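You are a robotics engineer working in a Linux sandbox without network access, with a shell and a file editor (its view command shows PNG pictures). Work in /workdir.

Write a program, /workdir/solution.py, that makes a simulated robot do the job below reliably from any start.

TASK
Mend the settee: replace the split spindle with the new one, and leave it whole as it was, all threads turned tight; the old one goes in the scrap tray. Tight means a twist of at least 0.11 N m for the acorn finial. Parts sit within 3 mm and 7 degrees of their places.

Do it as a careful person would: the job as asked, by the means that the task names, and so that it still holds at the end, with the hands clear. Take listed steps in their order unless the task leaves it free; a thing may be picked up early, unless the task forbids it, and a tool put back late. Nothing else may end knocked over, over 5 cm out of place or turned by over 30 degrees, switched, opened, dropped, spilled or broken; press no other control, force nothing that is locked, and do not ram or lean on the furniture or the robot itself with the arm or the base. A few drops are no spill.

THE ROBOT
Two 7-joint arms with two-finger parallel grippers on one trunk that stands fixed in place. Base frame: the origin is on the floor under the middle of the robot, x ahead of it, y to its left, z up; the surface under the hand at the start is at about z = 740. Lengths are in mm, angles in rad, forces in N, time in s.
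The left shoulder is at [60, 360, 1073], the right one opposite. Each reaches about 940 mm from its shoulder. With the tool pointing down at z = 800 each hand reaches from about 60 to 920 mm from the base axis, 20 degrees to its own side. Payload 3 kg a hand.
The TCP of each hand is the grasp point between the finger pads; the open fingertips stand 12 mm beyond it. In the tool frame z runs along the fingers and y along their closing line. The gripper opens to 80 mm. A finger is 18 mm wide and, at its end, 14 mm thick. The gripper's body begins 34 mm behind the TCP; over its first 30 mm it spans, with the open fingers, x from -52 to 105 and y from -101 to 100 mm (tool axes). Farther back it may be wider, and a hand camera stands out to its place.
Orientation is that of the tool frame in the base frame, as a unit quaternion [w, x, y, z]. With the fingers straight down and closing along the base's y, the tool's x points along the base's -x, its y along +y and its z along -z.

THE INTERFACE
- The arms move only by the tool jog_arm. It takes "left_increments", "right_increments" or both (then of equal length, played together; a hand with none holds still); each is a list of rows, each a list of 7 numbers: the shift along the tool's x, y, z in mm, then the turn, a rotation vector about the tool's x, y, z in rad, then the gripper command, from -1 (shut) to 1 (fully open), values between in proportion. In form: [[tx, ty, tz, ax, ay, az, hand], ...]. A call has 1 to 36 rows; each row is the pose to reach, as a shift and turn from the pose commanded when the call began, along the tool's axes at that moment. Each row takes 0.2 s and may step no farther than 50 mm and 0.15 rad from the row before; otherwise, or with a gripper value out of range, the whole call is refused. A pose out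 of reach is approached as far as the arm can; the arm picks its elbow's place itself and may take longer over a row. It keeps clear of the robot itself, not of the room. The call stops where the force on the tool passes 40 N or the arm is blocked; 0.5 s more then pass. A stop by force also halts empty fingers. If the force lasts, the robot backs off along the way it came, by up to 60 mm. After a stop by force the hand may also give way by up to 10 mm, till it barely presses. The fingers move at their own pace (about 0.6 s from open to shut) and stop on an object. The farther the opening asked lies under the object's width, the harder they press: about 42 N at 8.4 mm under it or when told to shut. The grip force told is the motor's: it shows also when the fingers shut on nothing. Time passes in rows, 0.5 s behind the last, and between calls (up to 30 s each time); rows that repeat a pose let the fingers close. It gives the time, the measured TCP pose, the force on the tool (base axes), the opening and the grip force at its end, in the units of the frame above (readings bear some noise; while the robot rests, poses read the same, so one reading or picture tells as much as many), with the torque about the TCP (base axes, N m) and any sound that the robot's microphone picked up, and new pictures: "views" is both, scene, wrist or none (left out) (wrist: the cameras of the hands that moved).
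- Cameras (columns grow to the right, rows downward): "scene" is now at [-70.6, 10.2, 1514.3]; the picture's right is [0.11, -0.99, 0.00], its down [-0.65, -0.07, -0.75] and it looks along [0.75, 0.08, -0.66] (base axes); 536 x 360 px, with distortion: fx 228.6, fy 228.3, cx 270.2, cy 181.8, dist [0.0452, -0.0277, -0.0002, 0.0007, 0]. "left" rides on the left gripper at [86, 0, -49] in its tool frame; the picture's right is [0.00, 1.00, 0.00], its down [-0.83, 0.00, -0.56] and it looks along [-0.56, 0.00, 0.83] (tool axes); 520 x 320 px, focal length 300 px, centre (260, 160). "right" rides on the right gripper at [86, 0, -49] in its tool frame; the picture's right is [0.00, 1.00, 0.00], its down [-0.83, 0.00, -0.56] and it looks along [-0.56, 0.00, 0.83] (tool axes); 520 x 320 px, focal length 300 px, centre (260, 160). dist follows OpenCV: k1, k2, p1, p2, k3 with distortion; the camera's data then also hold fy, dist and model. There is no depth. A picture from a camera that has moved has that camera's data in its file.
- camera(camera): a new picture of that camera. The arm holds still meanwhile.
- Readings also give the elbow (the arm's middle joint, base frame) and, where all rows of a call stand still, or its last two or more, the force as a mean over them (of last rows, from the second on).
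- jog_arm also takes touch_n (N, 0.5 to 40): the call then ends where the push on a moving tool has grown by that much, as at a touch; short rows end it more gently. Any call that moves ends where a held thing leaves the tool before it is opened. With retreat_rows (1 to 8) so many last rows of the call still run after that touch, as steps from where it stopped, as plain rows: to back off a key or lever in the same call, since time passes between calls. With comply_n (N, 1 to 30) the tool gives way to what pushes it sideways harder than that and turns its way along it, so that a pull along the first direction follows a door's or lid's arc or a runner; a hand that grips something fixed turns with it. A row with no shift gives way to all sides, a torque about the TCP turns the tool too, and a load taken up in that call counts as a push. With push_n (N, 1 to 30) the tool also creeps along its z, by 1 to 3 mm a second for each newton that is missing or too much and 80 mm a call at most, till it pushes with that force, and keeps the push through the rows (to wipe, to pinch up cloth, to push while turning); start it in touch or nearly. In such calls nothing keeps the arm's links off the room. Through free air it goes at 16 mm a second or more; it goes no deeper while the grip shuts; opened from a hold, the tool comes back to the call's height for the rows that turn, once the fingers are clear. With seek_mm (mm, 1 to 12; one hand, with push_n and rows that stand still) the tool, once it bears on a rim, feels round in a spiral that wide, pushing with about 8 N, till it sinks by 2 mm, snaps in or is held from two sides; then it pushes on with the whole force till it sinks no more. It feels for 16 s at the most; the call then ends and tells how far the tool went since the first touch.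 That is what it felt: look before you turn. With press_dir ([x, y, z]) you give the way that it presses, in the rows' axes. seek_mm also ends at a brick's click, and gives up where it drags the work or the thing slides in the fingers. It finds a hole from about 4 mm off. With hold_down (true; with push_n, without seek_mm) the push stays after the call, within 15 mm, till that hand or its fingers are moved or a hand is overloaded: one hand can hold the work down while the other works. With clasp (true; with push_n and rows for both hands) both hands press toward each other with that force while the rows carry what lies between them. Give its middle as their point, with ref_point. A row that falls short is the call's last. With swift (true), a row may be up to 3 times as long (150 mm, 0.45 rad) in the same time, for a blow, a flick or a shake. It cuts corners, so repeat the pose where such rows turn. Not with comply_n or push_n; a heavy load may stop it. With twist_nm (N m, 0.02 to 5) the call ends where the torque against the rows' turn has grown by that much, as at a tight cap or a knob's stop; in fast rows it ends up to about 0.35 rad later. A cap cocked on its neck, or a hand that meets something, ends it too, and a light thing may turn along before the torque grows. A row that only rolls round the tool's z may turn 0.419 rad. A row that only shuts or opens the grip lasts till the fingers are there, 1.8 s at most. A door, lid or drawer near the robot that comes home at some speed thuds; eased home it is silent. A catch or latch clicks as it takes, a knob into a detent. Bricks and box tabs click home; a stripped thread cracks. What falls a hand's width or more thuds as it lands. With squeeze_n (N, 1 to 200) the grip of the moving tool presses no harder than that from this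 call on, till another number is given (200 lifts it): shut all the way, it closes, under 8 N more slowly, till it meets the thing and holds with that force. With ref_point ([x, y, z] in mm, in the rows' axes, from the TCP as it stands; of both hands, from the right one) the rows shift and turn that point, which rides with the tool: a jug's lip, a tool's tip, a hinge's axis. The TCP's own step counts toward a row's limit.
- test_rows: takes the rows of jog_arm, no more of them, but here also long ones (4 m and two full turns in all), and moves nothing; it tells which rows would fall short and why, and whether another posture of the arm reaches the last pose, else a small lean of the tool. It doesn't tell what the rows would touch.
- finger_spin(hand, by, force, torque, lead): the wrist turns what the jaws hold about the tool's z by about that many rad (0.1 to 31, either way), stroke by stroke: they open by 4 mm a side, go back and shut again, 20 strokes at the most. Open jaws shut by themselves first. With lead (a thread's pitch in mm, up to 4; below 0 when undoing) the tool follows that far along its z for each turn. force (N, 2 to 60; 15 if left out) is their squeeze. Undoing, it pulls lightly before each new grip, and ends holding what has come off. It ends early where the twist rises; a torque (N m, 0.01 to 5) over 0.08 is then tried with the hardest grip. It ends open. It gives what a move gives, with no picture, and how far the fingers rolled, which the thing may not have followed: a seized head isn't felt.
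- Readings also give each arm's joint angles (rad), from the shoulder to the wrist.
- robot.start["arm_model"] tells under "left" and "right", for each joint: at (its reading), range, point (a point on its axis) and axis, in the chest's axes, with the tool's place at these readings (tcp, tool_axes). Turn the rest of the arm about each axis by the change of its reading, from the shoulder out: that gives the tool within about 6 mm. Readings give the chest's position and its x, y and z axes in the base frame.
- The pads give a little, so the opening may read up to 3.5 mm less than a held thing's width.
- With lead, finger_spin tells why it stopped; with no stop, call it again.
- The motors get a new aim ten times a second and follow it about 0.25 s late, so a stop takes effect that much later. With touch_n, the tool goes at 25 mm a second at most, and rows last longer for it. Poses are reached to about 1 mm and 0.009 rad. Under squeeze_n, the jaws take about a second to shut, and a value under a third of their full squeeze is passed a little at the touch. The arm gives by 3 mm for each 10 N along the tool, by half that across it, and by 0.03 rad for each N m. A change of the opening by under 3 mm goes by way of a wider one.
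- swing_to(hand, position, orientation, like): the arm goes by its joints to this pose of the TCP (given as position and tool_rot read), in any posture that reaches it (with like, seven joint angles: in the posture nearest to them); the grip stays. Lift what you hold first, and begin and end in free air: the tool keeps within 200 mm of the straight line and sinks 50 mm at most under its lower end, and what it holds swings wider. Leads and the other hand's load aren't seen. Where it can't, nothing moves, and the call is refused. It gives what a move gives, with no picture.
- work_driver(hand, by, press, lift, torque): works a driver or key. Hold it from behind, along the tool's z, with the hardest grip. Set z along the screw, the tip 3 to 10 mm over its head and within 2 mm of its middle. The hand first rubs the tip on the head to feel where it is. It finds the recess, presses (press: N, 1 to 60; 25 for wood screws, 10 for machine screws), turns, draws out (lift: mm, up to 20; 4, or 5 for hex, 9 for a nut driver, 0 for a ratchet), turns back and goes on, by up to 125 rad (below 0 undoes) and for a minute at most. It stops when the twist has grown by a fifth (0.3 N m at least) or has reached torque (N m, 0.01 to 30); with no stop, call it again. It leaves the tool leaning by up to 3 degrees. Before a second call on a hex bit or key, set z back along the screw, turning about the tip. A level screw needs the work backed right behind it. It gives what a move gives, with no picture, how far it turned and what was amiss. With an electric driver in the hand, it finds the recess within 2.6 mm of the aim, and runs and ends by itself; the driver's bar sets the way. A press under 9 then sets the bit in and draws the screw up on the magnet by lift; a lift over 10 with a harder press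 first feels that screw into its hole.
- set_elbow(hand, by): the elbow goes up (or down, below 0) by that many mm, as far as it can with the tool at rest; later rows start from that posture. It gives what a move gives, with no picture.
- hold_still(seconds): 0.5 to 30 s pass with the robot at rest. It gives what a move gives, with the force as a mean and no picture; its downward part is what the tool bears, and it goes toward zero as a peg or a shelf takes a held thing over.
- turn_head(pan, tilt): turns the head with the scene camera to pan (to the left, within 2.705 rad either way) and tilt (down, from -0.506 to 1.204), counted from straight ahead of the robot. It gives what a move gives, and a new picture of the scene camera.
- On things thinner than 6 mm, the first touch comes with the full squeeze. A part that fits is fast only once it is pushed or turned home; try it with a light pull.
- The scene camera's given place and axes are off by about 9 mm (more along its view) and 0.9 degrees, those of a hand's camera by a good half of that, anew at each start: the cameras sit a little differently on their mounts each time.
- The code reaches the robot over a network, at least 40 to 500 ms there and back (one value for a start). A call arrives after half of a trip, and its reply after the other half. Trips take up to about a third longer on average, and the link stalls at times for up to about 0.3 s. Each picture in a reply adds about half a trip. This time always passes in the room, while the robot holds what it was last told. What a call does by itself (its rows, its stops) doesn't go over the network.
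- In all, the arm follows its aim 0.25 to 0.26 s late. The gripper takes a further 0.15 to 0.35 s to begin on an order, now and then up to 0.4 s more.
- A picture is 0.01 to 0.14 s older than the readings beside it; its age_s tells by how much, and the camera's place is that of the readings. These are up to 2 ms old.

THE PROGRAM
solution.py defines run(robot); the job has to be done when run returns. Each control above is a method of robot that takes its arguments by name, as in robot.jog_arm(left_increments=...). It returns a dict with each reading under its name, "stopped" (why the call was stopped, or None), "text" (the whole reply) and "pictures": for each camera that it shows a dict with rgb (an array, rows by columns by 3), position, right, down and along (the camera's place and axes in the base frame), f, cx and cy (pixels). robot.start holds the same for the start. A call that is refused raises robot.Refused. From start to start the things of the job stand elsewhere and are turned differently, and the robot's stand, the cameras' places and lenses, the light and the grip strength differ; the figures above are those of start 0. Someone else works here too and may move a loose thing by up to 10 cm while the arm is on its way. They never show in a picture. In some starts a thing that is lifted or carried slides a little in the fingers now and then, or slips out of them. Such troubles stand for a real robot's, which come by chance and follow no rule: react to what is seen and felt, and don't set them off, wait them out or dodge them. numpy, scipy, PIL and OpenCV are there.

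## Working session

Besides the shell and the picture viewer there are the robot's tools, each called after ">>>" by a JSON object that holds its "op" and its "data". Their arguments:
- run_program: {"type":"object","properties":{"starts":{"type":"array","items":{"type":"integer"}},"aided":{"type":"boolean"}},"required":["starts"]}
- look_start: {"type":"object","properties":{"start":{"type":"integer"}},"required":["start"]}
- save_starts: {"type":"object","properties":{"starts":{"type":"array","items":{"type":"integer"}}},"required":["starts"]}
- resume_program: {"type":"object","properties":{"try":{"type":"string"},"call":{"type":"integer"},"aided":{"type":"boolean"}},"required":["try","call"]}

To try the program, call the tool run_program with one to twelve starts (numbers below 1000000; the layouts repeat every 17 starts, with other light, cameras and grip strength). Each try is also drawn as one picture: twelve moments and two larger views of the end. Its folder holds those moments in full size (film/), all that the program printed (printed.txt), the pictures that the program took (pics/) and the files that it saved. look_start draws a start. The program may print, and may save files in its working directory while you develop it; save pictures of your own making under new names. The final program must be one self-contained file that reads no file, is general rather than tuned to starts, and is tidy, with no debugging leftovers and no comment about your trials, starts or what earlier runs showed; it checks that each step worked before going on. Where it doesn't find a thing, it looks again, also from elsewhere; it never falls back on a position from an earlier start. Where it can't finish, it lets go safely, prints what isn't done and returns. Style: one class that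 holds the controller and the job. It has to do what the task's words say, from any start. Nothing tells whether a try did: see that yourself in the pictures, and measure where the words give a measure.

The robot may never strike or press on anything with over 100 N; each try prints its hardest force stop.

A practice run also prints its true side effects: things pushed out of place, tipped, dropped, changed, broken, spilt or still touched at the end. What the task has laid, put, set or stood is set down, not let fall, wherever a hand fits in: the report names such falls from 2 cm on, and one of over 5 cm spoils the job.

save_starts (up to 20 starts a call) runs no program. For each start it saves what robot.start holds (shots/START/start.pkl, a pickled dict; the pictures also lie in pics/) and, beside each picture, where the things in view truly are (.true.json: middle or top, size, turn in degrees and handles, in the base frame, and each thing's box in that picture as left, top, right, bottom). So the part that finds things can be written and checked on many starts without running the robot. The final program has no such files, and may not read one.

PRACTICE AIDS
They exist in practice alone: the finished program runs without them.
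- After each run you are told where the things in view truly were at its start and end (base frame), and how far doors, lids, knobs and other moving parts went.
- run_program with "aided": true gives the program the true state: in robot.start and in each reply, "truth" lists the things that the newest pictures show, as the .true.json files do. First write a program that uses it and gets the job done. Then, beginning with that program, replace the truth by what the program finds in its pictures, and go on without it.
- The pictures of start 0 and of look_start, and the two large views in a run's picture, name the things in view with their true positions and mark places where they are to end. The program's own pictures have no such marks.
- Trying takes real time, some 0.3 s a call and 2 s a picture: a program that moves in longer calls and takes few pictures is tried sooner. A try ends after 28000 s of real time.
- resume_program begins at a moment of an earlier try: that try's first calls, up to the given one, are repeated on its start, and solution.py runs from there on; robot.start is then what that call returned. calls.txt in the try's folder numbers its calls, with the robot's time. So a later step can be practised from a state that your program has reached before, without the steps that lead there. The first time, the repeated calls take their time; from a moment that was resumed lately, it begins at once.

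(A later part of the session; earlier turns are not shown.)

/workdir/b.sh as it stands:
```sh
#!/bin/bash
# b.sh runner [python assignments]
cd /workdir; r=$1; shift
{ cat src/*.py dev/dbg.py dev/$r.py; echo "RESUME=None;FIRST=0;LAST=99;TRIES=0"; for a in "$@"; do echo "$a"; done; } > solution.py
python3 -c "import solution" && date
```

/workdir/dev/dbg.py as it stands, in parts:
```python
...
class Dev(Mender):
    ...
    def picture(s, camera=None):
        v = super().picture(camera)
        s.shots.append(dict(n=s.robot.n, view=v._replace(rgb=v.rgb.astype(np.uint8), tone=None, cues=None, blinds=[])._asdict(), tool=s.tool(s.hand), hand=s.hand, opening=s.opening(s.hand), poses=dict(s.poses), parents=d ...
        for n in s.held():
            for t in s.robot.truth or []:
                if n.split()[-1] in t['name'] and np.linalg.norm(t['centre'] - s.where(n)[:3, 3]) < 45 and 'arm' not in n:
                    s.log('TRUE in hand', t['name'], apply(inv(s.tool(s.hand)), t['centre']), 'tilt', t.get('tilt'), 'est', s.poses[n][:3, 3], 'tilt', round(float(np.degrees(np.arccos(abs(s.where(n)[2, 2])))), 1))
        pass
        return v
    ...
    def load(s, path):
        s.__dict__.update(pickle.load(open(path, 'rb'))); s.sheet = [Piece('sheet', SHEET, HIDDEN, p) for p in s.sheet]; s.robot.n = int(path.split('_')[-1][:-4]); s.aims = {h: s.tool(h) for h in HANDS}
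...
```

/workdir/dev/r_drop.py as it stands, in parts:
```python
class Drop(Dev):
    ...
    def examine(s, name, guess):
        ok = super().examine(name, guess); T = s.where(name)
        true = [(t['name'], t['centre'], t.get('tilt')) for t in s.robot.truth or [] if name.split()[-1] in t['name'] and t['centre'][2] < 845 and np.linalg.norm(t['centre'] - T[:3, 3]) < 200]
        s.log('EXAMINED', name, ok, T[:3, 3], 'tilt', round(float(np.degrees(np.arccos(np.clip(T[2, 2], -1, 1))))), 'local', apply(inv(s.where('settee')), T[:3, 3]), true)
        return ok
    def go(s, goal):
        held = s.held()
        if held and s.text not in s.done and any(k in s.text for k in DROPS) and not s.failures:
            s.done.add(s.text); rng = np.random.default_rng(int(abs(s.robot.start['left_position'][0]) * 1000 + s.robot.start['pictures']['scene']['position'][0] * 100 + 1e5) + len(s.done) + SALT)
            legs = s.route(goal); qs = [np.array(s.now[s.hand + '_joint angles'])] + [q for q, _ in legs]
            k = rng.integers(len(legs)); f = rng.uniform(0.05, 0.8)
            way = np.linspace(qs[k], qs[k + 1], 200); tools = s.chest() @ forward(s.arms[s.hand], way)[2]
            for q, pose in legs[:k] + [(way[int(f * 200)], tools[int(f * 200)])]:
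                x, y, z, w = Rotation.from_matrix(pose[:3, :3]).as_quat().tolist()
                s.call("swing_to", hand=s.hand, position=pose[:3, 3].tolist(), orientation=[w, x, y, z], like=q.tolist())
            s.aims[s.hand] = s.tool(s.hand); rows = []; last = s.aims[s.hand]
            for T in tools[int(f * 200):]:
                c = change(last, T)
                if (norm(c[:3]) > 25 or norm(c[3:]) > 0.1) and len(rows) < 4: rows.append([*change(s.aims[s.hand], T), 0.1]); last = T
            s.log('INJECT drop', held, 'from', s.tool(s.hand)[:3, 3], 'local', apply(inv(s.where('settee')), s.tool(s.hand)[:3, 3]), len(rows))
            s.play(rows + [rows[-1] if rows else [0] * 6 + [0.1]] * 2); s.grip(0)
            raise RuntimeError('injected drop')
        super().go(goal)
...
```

```bash
cd /workdir; python3 - <<'E'
s=open('dev/r_drop.py').read()
s=s.replace("if name.split()[-1] in t['name'] and t['centre'][2] < 845","if 'centre' in t and name.split()[-1] in t['name'] and t['centre'][2] < 845")
s=s.replace("int(abs(s.robot.start['left_position'][0]) * 1000 + s.robot.start['pictures']['scene']['position'][0] * 100 + 1e5)","int(abs(s.robot.start['pictures']['scene']['position'][0]) * 1000 + abs(s.robot.start['pictures']['scene']['position'][1]) * 100)")
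s=s.replace("np.linalg.norm(t['centre'] - T[:3, 3])","np.linalg.norm(np.array(t['centre']) - T[:3, 3])")
open('dev/r_drop.py','w').write(s)
s=open('dev/dbg.py').read()
s=s.replace("if n.split()[-1] in t['name'] and np.linalg.norm","if 'centre' in t and n.split()[-1] in t['name'] and np.linalg.norm")
open('dev/dbg.py','w').write(s)
E
python3 - <<'E'
import pickle
d=pickle.load(open('/workdir/shots/0/start.pkl','rb'))
print(d.keys()); print(d['pictures']['scene'].keys(), d['pictures']['scene']['position'])
E
ls runs | tail -30; nproc; free -g; df -h . | tail -1
./b.sh r_drop TRIES=4 "DROPS=('finial off','scrap','new spindle','finial on')"
```

```text
dict_keys(['stopped', 'text', 'time', 'left_position', 'left_tool_rot', 'left_wrist_force', 'left_ft_torque', 'left_opening', 'left_finger_force', 'left_joint angles', 'left_elbow', 'right_position', 'right_tool_rot', 'right_wrist_force', 'right_ft_torque', 'right_opening', 'right_finger_force', 'right_joint angles', 'right_elbow', 'chest position', 'chest axes', 'head pan, tilt', 'pictures', 'arm_model'])
dict_keys(['position', 'right', 'down', 'along', 'f', 'cx', 'cy', 'fy', 'dist', 'model', 'age_s', 'rgb']) [ -70.6   10.2 1514.3]
024_start29
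024_start30
024_start32
025_start18
025_start20
025_start21
026_start34
026_start35
026_start38
026_start39
026_start40
026_start43
026_start44
026_start45
026_start46
026_start48
026_start49
026_start50
027_start17
027_start18
027_start19
027_start20
027_start21
027_start23
027_start24
027_start25
027_start29
027_start30
027_start32
027_start44
2
               total        used        free      shared  buff/cache   available
Mem:               3           0           3           0           0           3
Swap:              0           0           0
/dev/vda        252G  2.5G   79G   4% /
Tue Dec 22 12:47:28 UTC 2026
```

```bash
cd /workdir; ./b.sh r_drop TRIES=4 LAST=1 "DROPS=('finial off','scrap','new spindle','finial on')"
```

```text
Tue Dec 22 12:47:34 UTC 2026
```

>>> {"op": "run_program", "data": {"starts": [17], "aided": true}}

```text
start 17: the program ran to its end; ended at 75 s after 37 calls; force stops 0; side effects: none; picture: runs/028_start17/film.png
truly, at the start (base frame, mm): settee seat middle [683.0, 82.0, 851.0], turned -59.0 degrees; long back rod middle [685.0, 156.0, 878.0], turned -59.0 degrees; long back rod middle [706.0, 120.0, 878.0], turned -59.0 degrees; long back rod middle [728.0, 84.0, 878.0], turned -59.0 degrees; long back rod middle [749.0, 48.0, 878.0], turned -59.0 degrees; spindle middle [595.0, 151.0, 847.0], turned -59.0 degrees; spindle middle [642.0, 327.0, 774.0], turned 174.0 degrees; arm rest middle [629.0, 172.0, 876.0], turned -59.0 degrees; post bobbin middle [663.0, 192.0, 907.0], turned -59.0 degrees; arm rest middle [737.0, -8.0, 876.0], turned -59.0 degrees; post bobbin middle [771.0, 12.0, 907.0], turned -59.0 degrees; crest rail middle [717.0, 102.0, 943.0], turned -59.0 degrees; acorn finial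 middle [663.0, 192.0, 972.0], turned -59.0 degrees; acorn finial middle [771.0, 12.0, 972.0], turned -59.0 degrees; split spindle middle [702.0, -29.0, 847.0], turned -59.0 degrees; doll scrap tray top [690.0, -150.0, 744.0], turned -90.0 degrees
truly, at the end (base frame, mm): settee seat middle [683.0, 82.0, 851.0], turned -59.0 degrees; long back rod middle [685.0, 156.0, 878.0], turned -59.0 degrees; long back rod middle [706.0, 120.0, 878.0], turned -59.0 degrees; long back rod middle [728.0, 84.0, 878.0], turned -59.0 degrees; long back rod middle [749.0, 48.0, 878.0], turned -59.0 degrees; spindle middle [595.0, 151.0, 847.0], turned -59.0 degrees; spindle middle [642.0, 327.0, 774.0], turned 174.0 degrees; arm rest middle [629.0, 172.0, 876.0], turned -59.0 degrees; post bobbin middle [663.0, 192.0, 907.0], turned -59.0 degrees; arm rest middle [737.0, -8.0, 876.0], turned -59.0 degrees; post bobbin middle [771.0, 12.0, 907.0], turned -59.0 degrees; crest rail middle [717.0, 102.0, 943.0], turned -59.0 degrees; acorn finial middle [663.0, 192.0, 972.0], turned -59.0 degrees; acorn finial middle [771.0, 12.0, 972.0], turned -59.0 degrees; split spindle middle [702.0, -29.0, 847.0], turned -59.0 degrees; doll scrap tray top [690.0, -150.0, 744.0], turned -90.0 degrees
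calls 37 pics 17 time 74.6
```

```bash
cd /workdir; cat runs/028_start17/log.txt | cut -c1-260; ./b.sh r_drop TRIES=4 "DROPS=('finial off','scrap','new spindle','finial on')"
```

```text
#5 t6 r0.1 search 3v blue 0.8s [(0.96, [676.0, 72.0, 740.0])]
#11 t17 r0.2 refit 3v 0.8s settee 0.98 | settee [683.3  81.5 740.4] r[  0.    0.  -59.2] m0.98/640 | left camera [-2.4 -0.1  2.4] r[-0.2  0.6  0.3] m0.00/0
#13 t22 r0.2 route 2 legs 0.1s
#23 t40 r0.4 refit 3v 0.8s settee 0.97 | settee [682.7  82.  739.6] r[  0.    0.  -59.2] m0.99/852 | right camera [-0.3  3.  -3.4] r[ 0.2  0.3 -0.5] m0.00/0
#27 t46 r0.5 refit 10v 2.1s settee 0.97 | settee [683.2  81.4 739.8] r[  0.    0.  -59.3] m0.98/3189 | left camera [-2.2 -0.3  3.6] r[-0.2  0.5  0.3] m0.00/0 | right camera [-1.1  3.2 -3.4] r[ 0.2  0.3 -0.4] m0.00/0
#27 t46 r0.5 blueness left spindle 1.0
#27 t46 r0.5 blueness right spindle 0.01
#27 t46 r0.5 search 10v paper 1.1s [(0.6, [890.0, 300.0, 740.0])]
#27 t46 r0.6 search 10v dark 5.2s [(0.56, [692.0, -144.0, 740.0]), (0.25, [780.0, -160.0, 740.0]), (0.25, [732.0, -24.0, 740.0])]
#29 t59 r0.6 search 1v dark 0.0s [(0.7, [690.0, -150.0, 740.0])]
#29 t59 r0.6 EXAMINED scrap tray True [ 690.  -150.   739.8] tilt 0 local [ 202.4 -112.4    0. ] []
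#29 t59 r0.7 search_part 10v new spindle 4.5s [(0.85, array([644., 326., 774.])), (0.7, array([650., 344., 749.])), (0.3, array([878., 230., 774.])), (0.28, array([716., 326., 749.]))]
#29 t59 r0.7 search_part 10v new spindle 0.3s [(0.49, array([707., 124., 858.])), (0.49, array([599., 129., 833.])), (0.46, array([673., 180., 833.])), (0.43, array([687.,  -7., 833.]))]
#32 t69 r0.8 route 2 legs 0.1s
#37 t75 r0.8 search_part 3v new spindle 0.1s [(0.85, array([638., 326., 774.]))]
#37 t75 r0.8 refit 3v 0.3s settee 0.89 | new spindle [642.5 327.3 775.3] r[0. 0. 0.] m0.95/165
#37 t75 r0.8 EXAMINED new spindle True [642.5 327.3 775.3] tilt 0 local [-232.1   90.7   35.5] [('spindle', [642.0, 327.0, 774.0], 0)]
#37 t75 r0.8 ===== find the parts state saved
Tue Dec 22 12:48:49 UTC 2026
```

>>> {"op": "run_program", "data": {"starts": [17,18,19,20,21,23,24,25,29,44], "aided": true}}

```text
start 17: the program ran to its end; ended at 425 s after 201 calls; force stops 0; side effects: none; picture: runs/029_start17/film.png
truly, at the start (base frame, mm): settee seat middle [683.0, 82.0, 851.0], turned -59.0 degrees; long back rod middle [685.0, 156.0, 878.0], turned -59.0 degrees; long back rod middle [706.0, 120.0, 878.0], turned -59.0 degrees; long back rod middle [728.0, 84.0, 878.0], turned -59.0 degrees; long back rod middle [749.0, 48.0, 878.0], turned -59.0 degrees; spindle middle [595.0, 151.0, 847.0], turned -59.0 degrees; spindle middle [642.0, 327.0, 774.0], turned 174.0 degrees; arm rest middle [629.0, 172.0, 876.0], turned -59.0 degrees; post bobbin middle [663.0, 192.0, 907.0], turned -59.0 degrees; arm rest middle [737.0, -8.0, 876.0], turned -59.0 degrees; post bobbin middle [771.0, 12.0, 907.0], turned -59.0 degrees; crest rail middle [717.0, 102.0,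 943.0], turned -59.0 degrees; acorn finial middle [663.0, 192.0, 972.0], turned -59.0 degrees; acorn finial middle [771.0, 12.0, 972.0], turned -59.0 degrees; split spindle middle [702.0, -29.0, 847.0], turned -59.0 degrees; doll scrap tray top [690.0, -150.0, 744.0], turned -90.0 degrees
truly, at the end (base frame, mm): settee seat middle [664.0, 74.0, 851.0], turned -68.0 degrees; long back rod middle [677.0, 147.0, 878.0], turned -69.0 degrees; long back rod middle [693.0, 108.0, 878.0], turned -67.0 degrees; long back rod middle [709.0, 70.0, 878.0], turned -68.0 degrees; long back rod middle [725.0, 31.0, 878.0], turned -68.0 degrees; spindle middle [587.0, 156.0, 847.0], turned -67.0 degrees; spindle middle [642.0, 327.0, 774.0], turned 174.0 degrees; arm rest middle [624.0, 171.0, 876.0], turned -68.0 degrees; post bobbin middle [661.0, 186.0, 907.0], turned -68.0 degrees; arm rest middle [704.0, -23.0, 876.0], turned -68.0 degrees; post bobbin middle [741.0, -8.0, 907.0], turned -68.0 degrees; crest rail middle [701.0, 89.0, 943.0], turned -68.0 degrees; acorn finial middle [661.0, 186.0, 974.0], turned 158.0 degrees; acorn finial middle [650.0, 61.0, 841.0], turned 36.0 degrees; split spindle middle [667.0, -38.0, 847.0], turned -68.0 degrees; doll scrap tray top [690.0, -150.0, 744.0], turned -90.0 degrees
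Trying to take the near finial off: injected drop
Trying to take the near finial off: no hand can get at the right finial
Trying to take the near finial off: no hand can get at the right finial
Trying to take the near finial off: no hand can get at the right finial
Not done: take the near finial off; swing the arm rest aside; put the split spindle in the scrap tray; fit the new spindle; put the arm rest back; press the crest rail down; screw the near finial on; tighten the far finial; put the settee back; check the settee
calls 201 pics 57 time 425.1

start 18: the program ran to its end; ended at 576 s after 289 calls; force stops 0; side effects: none; picture: runs/029_start18/film.png
truly, at the start (base frame, mm): settee seat middle [646.0, 84.0, 851.0], turned -58.0 degrees; long back rod middle [646.0, 158.0, 878.0], turned -58.0 degrees; long back rod middle [668.0, 123.0, 878.0], turned -58.0 degrees; long back rod middle [691.0, 87.0, 878.0], turned -58.0 degrees; long back rod middle [713.0, 52.0, 878.0], turned -58.0 degrees; spindle middle [556.0, 151.0, 847.0], turned -58.0 degrees; spindle middle [453.0, 132.0, 774.0], turned -48.0 degrees; arm rest middle [590.0, 172.0, 876.0], turned -58.0 degrees; post bobbin middle [623.0, 194.0, 907.0], turned -58.0 degrees; arm rest middle [702.0, -5.0, 876.0], turned -58.0 degrees; post bobbin middle [736.0, 16.0, 907.0], turned -58.0 degrees; crest rail middle [680.0, 105.0, 943.0], turned -58.0 degrees; acorn finial middle [624.0, 194.0, 972.0], turned -58.0 degrees; acorn finial middle [736.0, 16.0, 972.0], turned -58.0 degrees; split spindle middle [668.0, -26.0, 847.0], turned -58.0 degrees; doll scrap tray top [590.0, -150.0, 744.0], turned -90.0 degrees
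truly, at the end (base frame, mm): settee seat middle [645.0, 85.0, 851.0], turned -57.0 degrees; long back rod middle [645.0, 160.0, 878.0], turned -57.0 degrees; long back rod middle [668.0, 124.0, 878.0], turned -57.0 degrees; long back rod middle [690.0, 89.0, 878.0], turned -57.0 degrees; long back rod middle [713.0, 54.0, 878.0], turned -57.0 degrees; spindle middle [555.0, 152.0, 847.0], turned -57.0 degrees; spindle middle [565.0, 128.0, 750.0], turned -77.0 degrees; arm rest middle [588.0, 173.0, 876.0], turned -57.0 degrees; post bobbin middle [622.0, 194.0, 907.0], turned -58.0 degrees; arm rest middle [732.0, -21.0, 873.0], turned -6.0 degrees; post bobbin middle [736.0, 18.0, 909.0], turned -25.0 degrees; crest rail middle [679.0, 107.0, 949.0], turned -57.0 degrees; acorn finial middle [622.0, 195.0, 974.0], turned 166.0 degrees; acorn finial middle [844.0, 64.0, 754.0], turned -45.0 degrees; split spindle middle [593.0, -150.0, 754.0], turned 67.0 degrees; doll scrap tray top [590.0, -150.0, 744.0], turned -90.0 degrees
Trying to take the near finial off: injected drop
Trying to put the split spindle in the scrap tray: injected drop
Trying to fit the new spindle: injected drop
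Trying to fit the new spindle: there is no room to move the settee
Trying to fit the new spindle: there is no room to move the settee
Trying to fit the new spindle: there is no room to move the settee
Not done: fit the new spindle; put the arm rest back; press the crest rail down; screw the near finial on; tighten the far finial; put the settee back; check the settee
calls 289 pics 80 time 576.1

start 19: the program ran to its end; ended at 1050 s after 559 calls; force stops 0; side effects: none; picture: runs/029_start19/film.png
truly, at the start (base frame, mm): settee seat middle [661.0, 116.0, 851.0], turned -132.0 degrees; long back rod middle [733.0, 137.0, 878.0], turned -132.0 degrees; long back rod middle [705.0, 105.0, 878.0], turned -132.0 degrees; long back rod middle [677.0, 74.0, 878.0], turned -132.0 degrees; long back rod middle [649.0, 42.0, 878.0], turned -132.0 degrees; spindle middle [701.0, 221.0, 847.0], turned -132.0 degrees; spindle middle [497.0, 59.0, 774.0], turned -150.0 degrees; arm rest middle [731.0, 194.0, 876.0], turned -132.0 degrees; post bobbin middle [761.0, 168.0, 907.0], turned -132.0 degrees; arm rest middle [591.0, 38.0, 876.0], turned -132.0 degrees; post bobbin middle [621.0, 11.0, 907.0], turned -132.0 degrees; crest rail middle [691.0, 90.0, 943.0], turned -132.0 degrees; acorn finial middle [761.0, 168.0, 972.0], turned -132.0 degrees; acorn finial middle [621.0, 11.0, 972.0], turned -132.0 degrees; split spindle middle [561.0, 64.0, 847.0], turned -132.0 degrees; doll scrap tray top [590.0, -150.0, 744.0], turned -90.0 degrees
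truly, at the end (base frame, mm): settee seat middle [646.0, 128.0, 851.0], turned -122.0 degrees; long back rod middle [713.0, 160.0, 878.0], turned -123.0 degrees; long back rod middle [690.0, 125.0, 878.0], turned -122.0 degrees; long back rod middle [668.0, 89.0, 878.0], turned -123.0 degrees; long back rod middle [646.0, 54.0, 878.0], turned -122.0 degrees; spindle middle [668.0, 238.0, 847.0], turned -122.0 degrees; spindle middle [555.0, 61.0, 847.0], turned -107.0 degrees; arm rest middle [701.0, 217.0, 876.0], turned -122.0 degrees; post bobbin middle [735.0, 196.0, 907.0], turned -124.0 degrees; arm rest middle [589.0, 40.0, 876.0], turned -122.0 degrees; post bobbin middle [623.0, 18.0, 907.0], turned -131.0 degrees; crest rail middle [679.0, 107.0, 943.0], turned -122.0 degrees; acorn finial middle [736.0, 196.0, 974.0], turned 102.0 degrees; acorn finial middle [658.0, 217.0, 838.0], turned -100.0 degrees; split spindle middle [601.0, -142.0, 754.0], turned -113.0 degrees; doll scrap tray top [590.0, -150.0, 744.0], turned -90.0 degrees
Trying to take the near finial off: injected drop
Trying to put the split spindle in the scrap tray: injected drop
Trying to put the split spindle in the scrap tray: the tray is not where it was
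Trying to fit the new spindle: injected drop
Trying to screw the near finial on: no hand can get at the right finial
Trying to screw the near finial on: no hand can get at the right finial
Trying to screw the near finial on: the fingers did not close on the finial
Trying to screw the near finial on: no hand can get at the right finial
Not done: screw the near finial on; tighten the far finial; put the settee back; check the settee
calls 559 pics 155 time 1049.5

start 20: the program ran to its end; ended at 534 s after 248 calls; force stops 0; side effects: doll stump split was dropped, not set down; picture: runs/029_start20/film.png
truly, at the start (base frame, mm): settee seat middle [412.0, 24.0, 851.0], turned -96.0 degrees; long back rod middle [458.0, 83.0, 878.0], turned -96.0 degrees; long back rod middle [454.0, 41.0, 878.0], turned -96.0 degrees; long back rod middle [450.0, -1.0, 878.0], turned -96.0 degrees; long back rod middle [445.0, -43.0, 878.0], turned -96.0 degrees; spindle middle [383.0, 133.0, 847.0], turned -96.0 degrees; spindle middle [675.0, -21.0, 774.0], turned -170.0 degrees; arm rest middle [423.0, 129.0, 876.0], turned -96.0 degrees; post bobbin middle [462.0, 125.0, 907.0], turned -96.0 degrees; arm rest middle [401.0, -80.0, 876.0], turned -96.0 degrees; post bobbin middle [441.0, -84.0, 907.0], turned -96.0 degrees; crest rail middle [452.0, 20.0, 943.0], turned -96.0 degrees; acorn finial middle [462.0, 125.0, 972.0], turned -96.0 degrees; acorn finial middle [441.0, -84.0, 972.0], turned -96.0 degrees; split spindle middle [361.0, -76.0, 847.0], turned -96.0 degrees; doll scrap tray top [667.0, -115.0, 744.0], turned 16.0 degrees
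truly, at the end (base frame, mm): settee seat middle [410.0, 24.0, 851.0], turned -94.0 degrees; long back rod middle [455.0, 84.0, 878.0], turned -95.0 degrees; long back rod middle [452.0, 42.0, 878.0], turned -94.0 degrees; long back rod middle [448.0, 0.0, 878.0], turned -94.0 degrees; long back rod middle [446.0, -42.0, 878.0], turned -94.0 degrees; spindle middle [378.0, 132.0, 847.0], turned -94.0 degrees; spindle middle [675.0, -21.0, 774.0], turned -170.0 degrees; arm rest middle [418.0, 129.0, 876.0], turned -94.0 degrees; post bobbin middle [458.0, 126.0, 907.0], turned -95.0 degrees; arm rest middle [416.0, -113.0, 876.0], turned -42.0 degrees; post bobbin middle [443.0, -84.0, 907.0], turned -62.0 degrees; crest rail middle [450.0, 21.0, 943.0], turned -94.0 degrees; acorn finial middle [458.0, 126.0, 974.0], turned 129.0 degrees; acorn finial middle [318.0, 213.0, 757.0], turned -148.0 degrees; split spindle middle [260.0, -135.0, 749.0], turned -67.0 degrees; doll scrap tray top [667.0, -115.0, 744.0], turned 16.0 degrees
Trying to take the near finial off: injected drop
Trying to put the split spindle in the scrap tray: injected drop
Trying to put the split spindle in the scrap tray: it found no way there; nothing moved
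Trying to put the split spindle in the scrap tray: it found no way there; nothing moved
Trying to put the split spindle in the scrap tray: it found no way there; nothing moved
Not done: put the split spindle in the scrap tray; fit the new spindle; put the arm rest back; press the crest rail down; screw the near finial on; tighten the far finial; put the settee back; check the settee
calls 248 pics 67 time 533.8

start 21: the program ran to its end; ended at 710 s after 298 calls; force stops 0; side effects: doll finial on the floor; picture: runs/029_start21/film.png
truly, at the start (base frame, mm): settee seat middle [477.0, 6.0, 851.0], turned -90.0 degrees; long back rod middle [517.0, 68.0, 878.0], turned -90.0 degrees; long back rod middle [517.0, 26.0, 878.0], turned -90.0 degrees; long back rod middle [516.0, -16.0, 878.0], turned -90.0 degrees; long back rod middle [516.0, -58.0, 878.0], turned -90.0 degrees; spindle middle [437.0, 111.0, 847.0], turned -90.0 degrees; spindle middle [687.0, 78.0, 774.0], turned 32.0 degrees; arm rest middle [477.0, 111.0, 876.0], turned -90.0 degrees; post bobbin middle [517.0, 110.0, 907.0], turned -90.0 degrees; arm rest middle [476.0, -99.0, 876.0], turned -90.0 degrees; post bobbin middle [516.0, -100.0, 907.0], turned -90.0 degrees; crest rail middle [516.0, 5.0, 943.0], turned -90.0 degrees; acorn finial middle [517.0, 110.0, 972.0], turned -90.0 degrees; acorn finial middle [516.0, -100.0, 972.0], turned -90.0 degrees; split spindle middle [436.0, -99.0, 847.0], turned -90.0 degrees; doll scrap tray top [693.0, -96.0, 744.0], turned -31.0 degrees
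truly, at the end (base frame, mm): settee seat middle [476.0, 7.0, 851.0], turned -90.0 degrees; long back rod middle [516.0, 69.0, 878.0], turned -90.0 degrees; long back rod middle [516.0, 28.0, 878.0], turned -90.0 degrees; long back rod middle [516.0, -14.0, 878.0], turned -90.0 degrees; long back rod middle [515.0, -56.0, 878.0], turned -90.0 degrees; spindle middle [437.0, 112.0, 847.0], turned -90.0 degrees; spindle middle [687.0, 78.0, 774.0], turned 32.0 degrees; arm rest middle [476.0, 112.0, 876.0], turned -90.0 degrees; post bobbin middle [516.0, 111.0, 907.0], turned -90.0 degrees; arm rest middle [475.0, -98.0, 876.0], turned -91.0 degrees; post bobbin middle [515.0, -98.0, 907.0], turned -90.0 degrees; crest rail middle [516.0, 6.0, 943.0], turned -90.0 degrees; acorn finial middle [517.0, 111.0, 974.0], turned 133.0 degrees; acorn finial middle [275.0, -257.0, 14.0], turned 127.0 degrees; split spindle middle [435.0, -98.0, 847.0], turned -90.0 degrees; doll scrap tray top [693.0, -96.0, 744.0], turned -31.0 degrees
Trying to take the near finial off: injected drop
Trying to take the near finial off: the right finial is nowhere to be seen
Trying to take the near finial off: the right finial is nowhere to be seen
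Trying to take the near finial off: the right finial is nowhere to be seen
Not done: take the near finial off; swing the arm rest aside; put the split spindle in the scrap tray; fit the new spindle; put the arm rest back; press the crest rail down; screw the near finial on; tighten the far finial; put the settee back; check the settee
calls 298 pics 105 time 709.5

start 23: the program ran to its end; ended at 1212 s after 570 calls; force stops 0; side effects: doll spare holder was pushed out of place; picture: runs/029_start23/film.png
truly, at the start (base frame, mm): settee seat middle [665.0, -85.0, 851.0], turned -115.0 degrees; long back rod middle [728.0, -45.0, 878.0], turned -115.0 degrees; long back rod middle [710.0, -83.0, 878.0], turned -115.0 degrees; long back rod middle [693.0, -121.0, 878.0], turned -115.0 degrees; long back rod middle [675.0, -159.0, 878.0], turned -115.0 degrees; spindle middle [673.0, 27.0, 847.0], turned -115.0 degrees; spindle middle [520.0, -95.0, 774.0], turned -162.0 degrees; arm rest middle [710.0, 10.0, 876.0], turned -115.0 degrees; post bobbin middle [746.0, -7.0, 907.0], turned -115.0 degrees; arm rest middle [621.0, -180.0, 876.0], turned -115.0 degrees; post bobbin middle [657.0, -197.0, 907.0], turned -115.0 degrees; crest rail middle [701.0, -102.0, 943.0], turned -115.0 degrees; acorn finial middle [746.0, -7.0, 972.0], turned -115.0 degrees; acorn finial middle [657.0, -197.0, 972.0], turned -115.0 degrees; split spindle middle [585.0, -163.0, 847.0], turned -115.0 degrees; doll scrap tray top [682.0, -310.0, 744.0], turned 162.0 degrees
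truly, at the end (base frame, mm): settee seat middle [670.0, -88.0, 851.0], turned -115.0 degrees; long back rod middle [733.0, -48.0, 878.0], turned -115.0 degrees; long back rod middle [715.0, -86.0, 878.0], turned -115.0 degrees; long back rod middle [698.0, -124.0, 878.0], turned -115.0 degrees; long back rod middle [680.0, -162.0, 878.0], turned -116.0 degrees; spindle middle [679.0, 24.0, 847.0], turned -115.0 degrees; spindle middle [589.0, -166.0, 847.0], turned -169.0 degrees; arm rest middle [715.0, 7.0, 876.0], turned -115.0 degrees; post bobbin middle [751.0, -10.0, 907.0], turned -117.0 degrees; arm rest middle [626.0, -183.0, 876.0], turned -115.0 degrees; post bobbin middle [662.0, -200.0, 907.0], turned -108.0 degrees; crest rail middle [706.0, -105.0, 943.0], turned -115.0 degrees; acorn finial middle [751.0, -10.0, 972.0], turned -114.0 degrees; acorn finial middle [662.0, -200.0, 972.0], turned -58.0 degrees; split spindle middle [690.0, -313.0, 753.0], turned -111.0 degrees; doll scrap tray top [682.0, -310.0, 744.0], turned 162.0 degrees
Trying to take the near finial off: injected drop
Trying to put the split spindle in the scrap tray: injected drop
Trying to fit the new spindle: injected drop
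Trying to screw the near finial on: injected drop
The settee is mended.
calls 570 pics 136 time 1212.0

start 24: the program ran to its end; ended at 928 s after 533 calls; force stops 0; side effects: none; picture: runs/029_start24/film.png
truly, at the start (base frame, mm): settee seat middle [629.0, 5.0, 851.0], turned -109.0 degrees; long back rod middle [687.0, 51.0, 878.0], turned -109.0 degrees; long back rod middle [673.0, 11.0, 878.0], turned -109.0 degrees; long back rod middle [660.0, -28.0, 878.0], turned -109.0 degrees; long back rod middle [646.0, -68.0, 878.0], turned -109.0 degrees; spindle middle [625.0, 117.0, 847.0], turned -109.0 degrees; spindle middle [654.0, 279.0, 774.0], turned -23.0 degrees; arm rest middle [663.0, 104.0, 876.0], turned -109.0 degrees; post bobbin middle [701.0, 91.0, 907.0], turned -109.0 degrees; arm rest middle [594.0, -95.0, 876.0], turned -109.0 degrees; post bobbin middle [632.0, -108.0, 907.0], turned -109.0 degrees; crest rail middle [666.0, -8.0, 943.0], turned -109.0 degrees; acorn finial middle [701.0, 91.0, 972.0], turned -109.0 degrees; acorn finial middle [632.0, -108.0, 972.0], turned -109.0 degrees; split spindle middle [557.0, -82.0, 847.0], turned -109.0 degrees; doll scrap tray top [674.0, -208.0, 744.0], turned 4.0 degrees
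truly, at the end (base frame, mm): settee seat middle [633.0, 2.0, 851.0], turned -109.0 degrees; long back rod middle [692.0, 49.0, 878.0], turned -110.0 degrees; long back rod middle [678.0, 9.0, 878.0], turned -109.0 degrees; long back rod middle [665.0, -31.0, 878.0], turned -110.0 degrees; long back rod middle [651.0, -71.0, 878.0], turned -110.0 degrees; spindle middle [630.0, 114.0, 847.0], turned -109.0 degrees; spindle middle [562.0, -84.0, 847.0], turned -152.0 degrees; arm rest middle [668.0, 101.0, 876.0], turned -109.0 degrees; post bobbin middle [706.0, 88.0, 907.0], turned -113.0 degrees; arm rest middle [599.0, -97.0, 876.0], turned -109.0 degrees; post bobbin middle [637.0, -111.0, 907.0], turned -100.0 degrees; crest rail middle [671.0, -11.0, 943.0], turned -109.0 degrees; acorn finial middle [705.0, 88.0, 972.0], turned -109.0 degrees; acorn finial middle [637.0, -110.0, 972.0], turned -101.0 degrees; split spindle middle [693.0, -205.0, 754.0], turned 35.0 degrees; doll scrap tray top [694.0, -203.0, 744.0], turned -5.0 degrees
Trying to take the near finial off: injected drop
Trying to put the split spindle in the scrap tray: injected drop
Trying to fit the new spindle: injected drop
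Trying to screw the near finial on: injected drop
The settee is mended.
calls 533 pics 117 time 927.7

start 25: the program ran to its end; ended at 585 s after 263 calls; force stops 0; side effects: doll stump split was dropped, not set down; split spindle was let fall 18 cm into its place; picture: runs/029_start25/film.png
truly, at the start (base frame, mm): settee seat middle [658.0, -44.0, 851.0], turned -93.0 degrees; long back rod middle [701.0, 17.0, 878.0], turned -93.0 degrees; long back rod middle [699.0, -25.0, 878.0], turned -93.0 degrees; long back rod middle [697.0, -67.0, 878.0], turned -93.0 degrees; long back rod middle [695.0, -109.0, 878.0], turned -93.0 degrees; spindle middle [624.0, 63.0, 847.0], turned -93.0 degrees; spindle middle [505.0, 232.0, 774.0], turned 131.0 degrees; arm rest middle [664.0, 61.0, 876.0], turned -93.0 degrees; post bobbin middle [704.0, 59.0, 907.0], turned -93.0 degrees; arm rest middle [652.0, -149.0, 876.0], turned -93.0 degrees; post bobbin middle [692.0, -151.0, 907.0], turned -93.0 degrees; crest rail middle [698.0, -46.0, 943.0], turned -93.0 degrees; acorn finial middle [704.0, 59.0, 972.0], turned -93.0 degrees; acorn finial middle [692.0, -151.0, 972.0], turned -93.0 degrees; split spindle middle [612.0, -147.0, 847.0], turned -93.0 degrees; doll scrap tray top [590.0, -250.0, 744.0], turned -90.0 degrees
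truly, at the end (base frame, mm): settee seat middle [659.0, -45.0, 851.0], turned -93.0 degrees; long back rod middle [702.0, 15.0, 878.0], turned -93.0 degrees; long back rod middle [700.0, -26.0, 878.0], turned -93.0 degrees; long back rod middle [698.0, -68.0, 878.0], turned -93.0 degrees; long back rod middle [696.0, -110.0, 878.0], turned -93.0 degrees; spindle middle [624.0, 62.0, 847.0], turned -93.0 degrees; spindle middle [569.0, -41.0, 750.0], turned 158.0 degrees; arm rest middle [664.0, 59.0, 876.0], turned -93.0 degrees; post bobbin middle [703.0, 58.0, 907.0], turned -94.0 degrees; arm rest middle [667.0, -182.0, 873.0], turned -42.0 degrees; post bobbin middle [694.0, -152.0, 909.0], turned -62.0 degrees; crest rail middle [699.0, -47.0, 948.0], turned -93.0 degrees; acorn finial middle [704.0, 58.0, 974.0], turned 130.0 degrees; acorn finial middle [472.0, 41.0, 757.0], turned -129.0 degrees; split spindle middle [602.0, -242.0, 754.0], turned -158.0 degrees; doll scrap tray top [590.0, -250.0, 744.0], turned -90.0 degrees
Trying to take the near finial off: injected drop
Trying to put the split spindle in the scrap tray: injected drop
Trying to fit the new spindle: injected drop
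Trying to fit the new spindle: there is no room to move the settee
Trying to fit the new spindle: there is no room to move the settee
Trying to fit the new spindle: there is no room to move the settee
Not done: fit the new spindle; put the arm rest back; press the crest rail down; screw the near finial on; tighten the far finial; put the settee back; check the settee
calls 263 pics 75 time 584.8

start 29: the program ran to its end; ended at 655 s after 339 calls; force stops 0; side effects: doll stump split was dropped, not set down; split spindle was let fall 23 cm into its place; picture: runs/029_start29/film.png
truly, at the start (base frame, mm): settee seat middle [717.0, 12.0, 851.0], turned -126.0 degrees; long back rod middle [787.0, 39.0, 878.0], turned -126.0 degrees; long back rod middle [762.0, 5.0, 878.0], turned -126.0 degrees; long back rod middle [737.0, -29.0, 878.0], turned -126.0 degrees; long back rod middle [713.0, -63.0, 878.0], turned -126.0 degrees; spindle middle [747.0, 120.0, 847.0], turned -126.0 degrees; spindle middle [654.0, 256.0, 774.0], turned 155.0 degrees; arm rest middle [779.0, 97.0, 876.0], turned -126.0 degrees; post bobbin middle [811.0, 73.0, 907.0], turned -126.0 degrees; arm rest middle [656.0, -73.0, 876.0], turned -126.0 degrees; post bobbin middle [688.0, -97.0, 907.0], turned -126.0 degrees; crest rail middle [750.0, -12.0, 943.0], turned -126.0 degrees; acorn finial middle [811.0, 73.0, 972.0], turned -126.0 degrees; acorn finial middle [688.0, -97.0, 972.0], turned -126.0 degrees; split spindle middle [623.0, -50.0, 847.0], turned -126.0 degrees; doll scrap tray top [588.0, -211.0, 744.0], turned -28.0 degrees
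truly, at the end (base frame, mm): settee seat middle [693.0, 20.0, 851.0], turned -117.0 degrees; long back rod middle [758.0, 58.0, 878.0], turned -118.0 degrees; long back rod middle [738.0, 20.0, 878.0], turned -118.0 degrees; long back rod middle [719.0, -16.0, 878.0], turned -118.0 degrees; long back rod middle [700.0, -54.0, 878.0], turned -118.0 degrees; spindle middle [706.0, 132.0, 847.0], turned -118.0 degrees; spindle middle [623.0, 79.0, 750.0], turned -7.0 degrees; arm rest middle [741.0, 114.0, 876.0], turned -118.0 degrees; post bobbin middle [777.0, 95.0, 907.0], turned -118.0 degrees; arm rest middle [644.0, -107.0, 873.0], turned -66.0 degrees; post bobbin middle [680.0, -92.0, 909.0], turned -88.0 degrees; crest rail middle [729.0, 2.0, 948.0], turned -117.0 degrees; acorn finial middle [777.0, 95.0, 974.0], turned 105.0 degrees; acorn finial middle [512.0, 104.0, 757.0], turned -170.0 degrees; split spindle middle [588.0, -169.0, 753.0], turned -122.0 degrees; doll scrap tray top [588.0, -211.0, 744.0], turned -28.0 degrees
Trying to take the near finial off: injected drop
Trying to put the split spindle in the scrap tray: injected drop
Trying to fit the new spindle: injected drop
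Trying to fit the new spindle: no hand can get there
Trying to fit the new spindle: no hand can get there
Trying to fit the new spindle: no hand can get there
Not done: fit the new spindle; put the arm rest back; press the crest rail down; screw the near finial on; tighten the far finial; put the settee back; check the settee
calls 339 pics 102 time 654.5

start 44: the program ran to its end; ended at 1992 s after 1184 calls; force stops 0; side effects: doll stump split was dropped, not set down; split spindle was let fall 13 cm into its place; picture: runs/029_start44/film.png
truly, at the start (base frame, mm): settee seat middle [705.0, -91.0, 851.0], turned -111.0 degrees; long back rod middle [764.0, -46.0, 878.0], turned -111.0 degrees; long back rod middle [749.0, -86.0, 878.0], turned -111.0 degrees; long back rod middle [734.0, -125.0, 878.0], turned -111.0 degrees; long back rod middle [719.0, -164.0, 878.0], turned -111.0 degrees; spindle middle [705.0, 21.0, 847.0], turned -111.0 degrees; spindle middle [508.0, 105.0, 774.0], turned -165.0 degrees; arm rest middle [742.0, 7.0, 876.0], turned -111.0 degrees; post bobbin middle [779.0, -7.0, 907.0], turned -111.0 degrees; arm rest middle [667.0, -189.0, 876.0], turned -111.0 degrees; post bobbin middle [704.0, -203.0, 907.0], turned -111.0 degrees; crest rail middle [742.0, -105.0, 943.0], turned -111.0 degrees; acorn finial middle [779.0, -7.0, 972.0], turned -111.0 degrees; acorn finial middle [705.0, -203.0, 972.0], turned -111.0 degrees; split spindle middle [630.0, -175.0, 847.0], turned -111.0 degrees; doll scrap tray top [485.0, -122.0, 744.0], turned -171.0 degrees
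truly, at the end (base frame, mm): settee seat middle [682.0, -76.0, 851.0], turned -102.0 degrees; long back rod middle [735.0, -23.0, 878.0], turned -103.0 degrees; long back rod middle [726.0, -64.0, 878.0], turned -103.0 degrees; long back rod middle [717.0, -105.0, 878.0], turned -103.0 degrees; long back rod middle [708.0, -146.0, 878.0], turned -103.0 degrees; spindle middle [666.0, 36.0, 847.0], turned -102.0 degrees; spindle middle [508.0, 105.0, 774.0], turned -165.0 degrees; arm rest middle [704.0, 27.0, 876.0], turned -102.0 degrees; post bobbin middle [743.0, 18.0, 907.0], turned -102.0 degrees; arm rest middle [668.0, -212.0, 876.0], turned -50.0 degrees; post bobbin middle [698.0, -187.0, 907.0], turned -62.0 degrees; crest rail middle [721.0, -84.0, 943.0], turned -102.0 degrees; acorn finial middle [743.0, 18.0, 973.0], turned -170.0 degrees; acorn finial middle [664.0, -328.0, 757.0], turned 130.0 degrees; split spindle middle [569.0, -221.0, 750.0], turned 33.0 degrees; doll scrap tray top [485.0, -122.0, 744.0], turned -171.0 degrees
Trying to take the near finial off: injected drop
Trying to put the split spindle in the scrap tray: injected drop
Trying to put the split spindle in the scrap tray: the split spindle is nowhere to be seen
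Trying to put the split spindle in the scrap tray: the split spindle is nowhere to be seen
Trying to put the split spindle in the scrap tray: the split spindle is nowhere to be seen
Not done: put the split spindle in the scrap tray; fit the new spindle; put the arm rest back; press the crest rail down; screw the near finial on; tighten the far finial; put the settee back; check the settee
calls 1184 pics 511 time 1992.3
```

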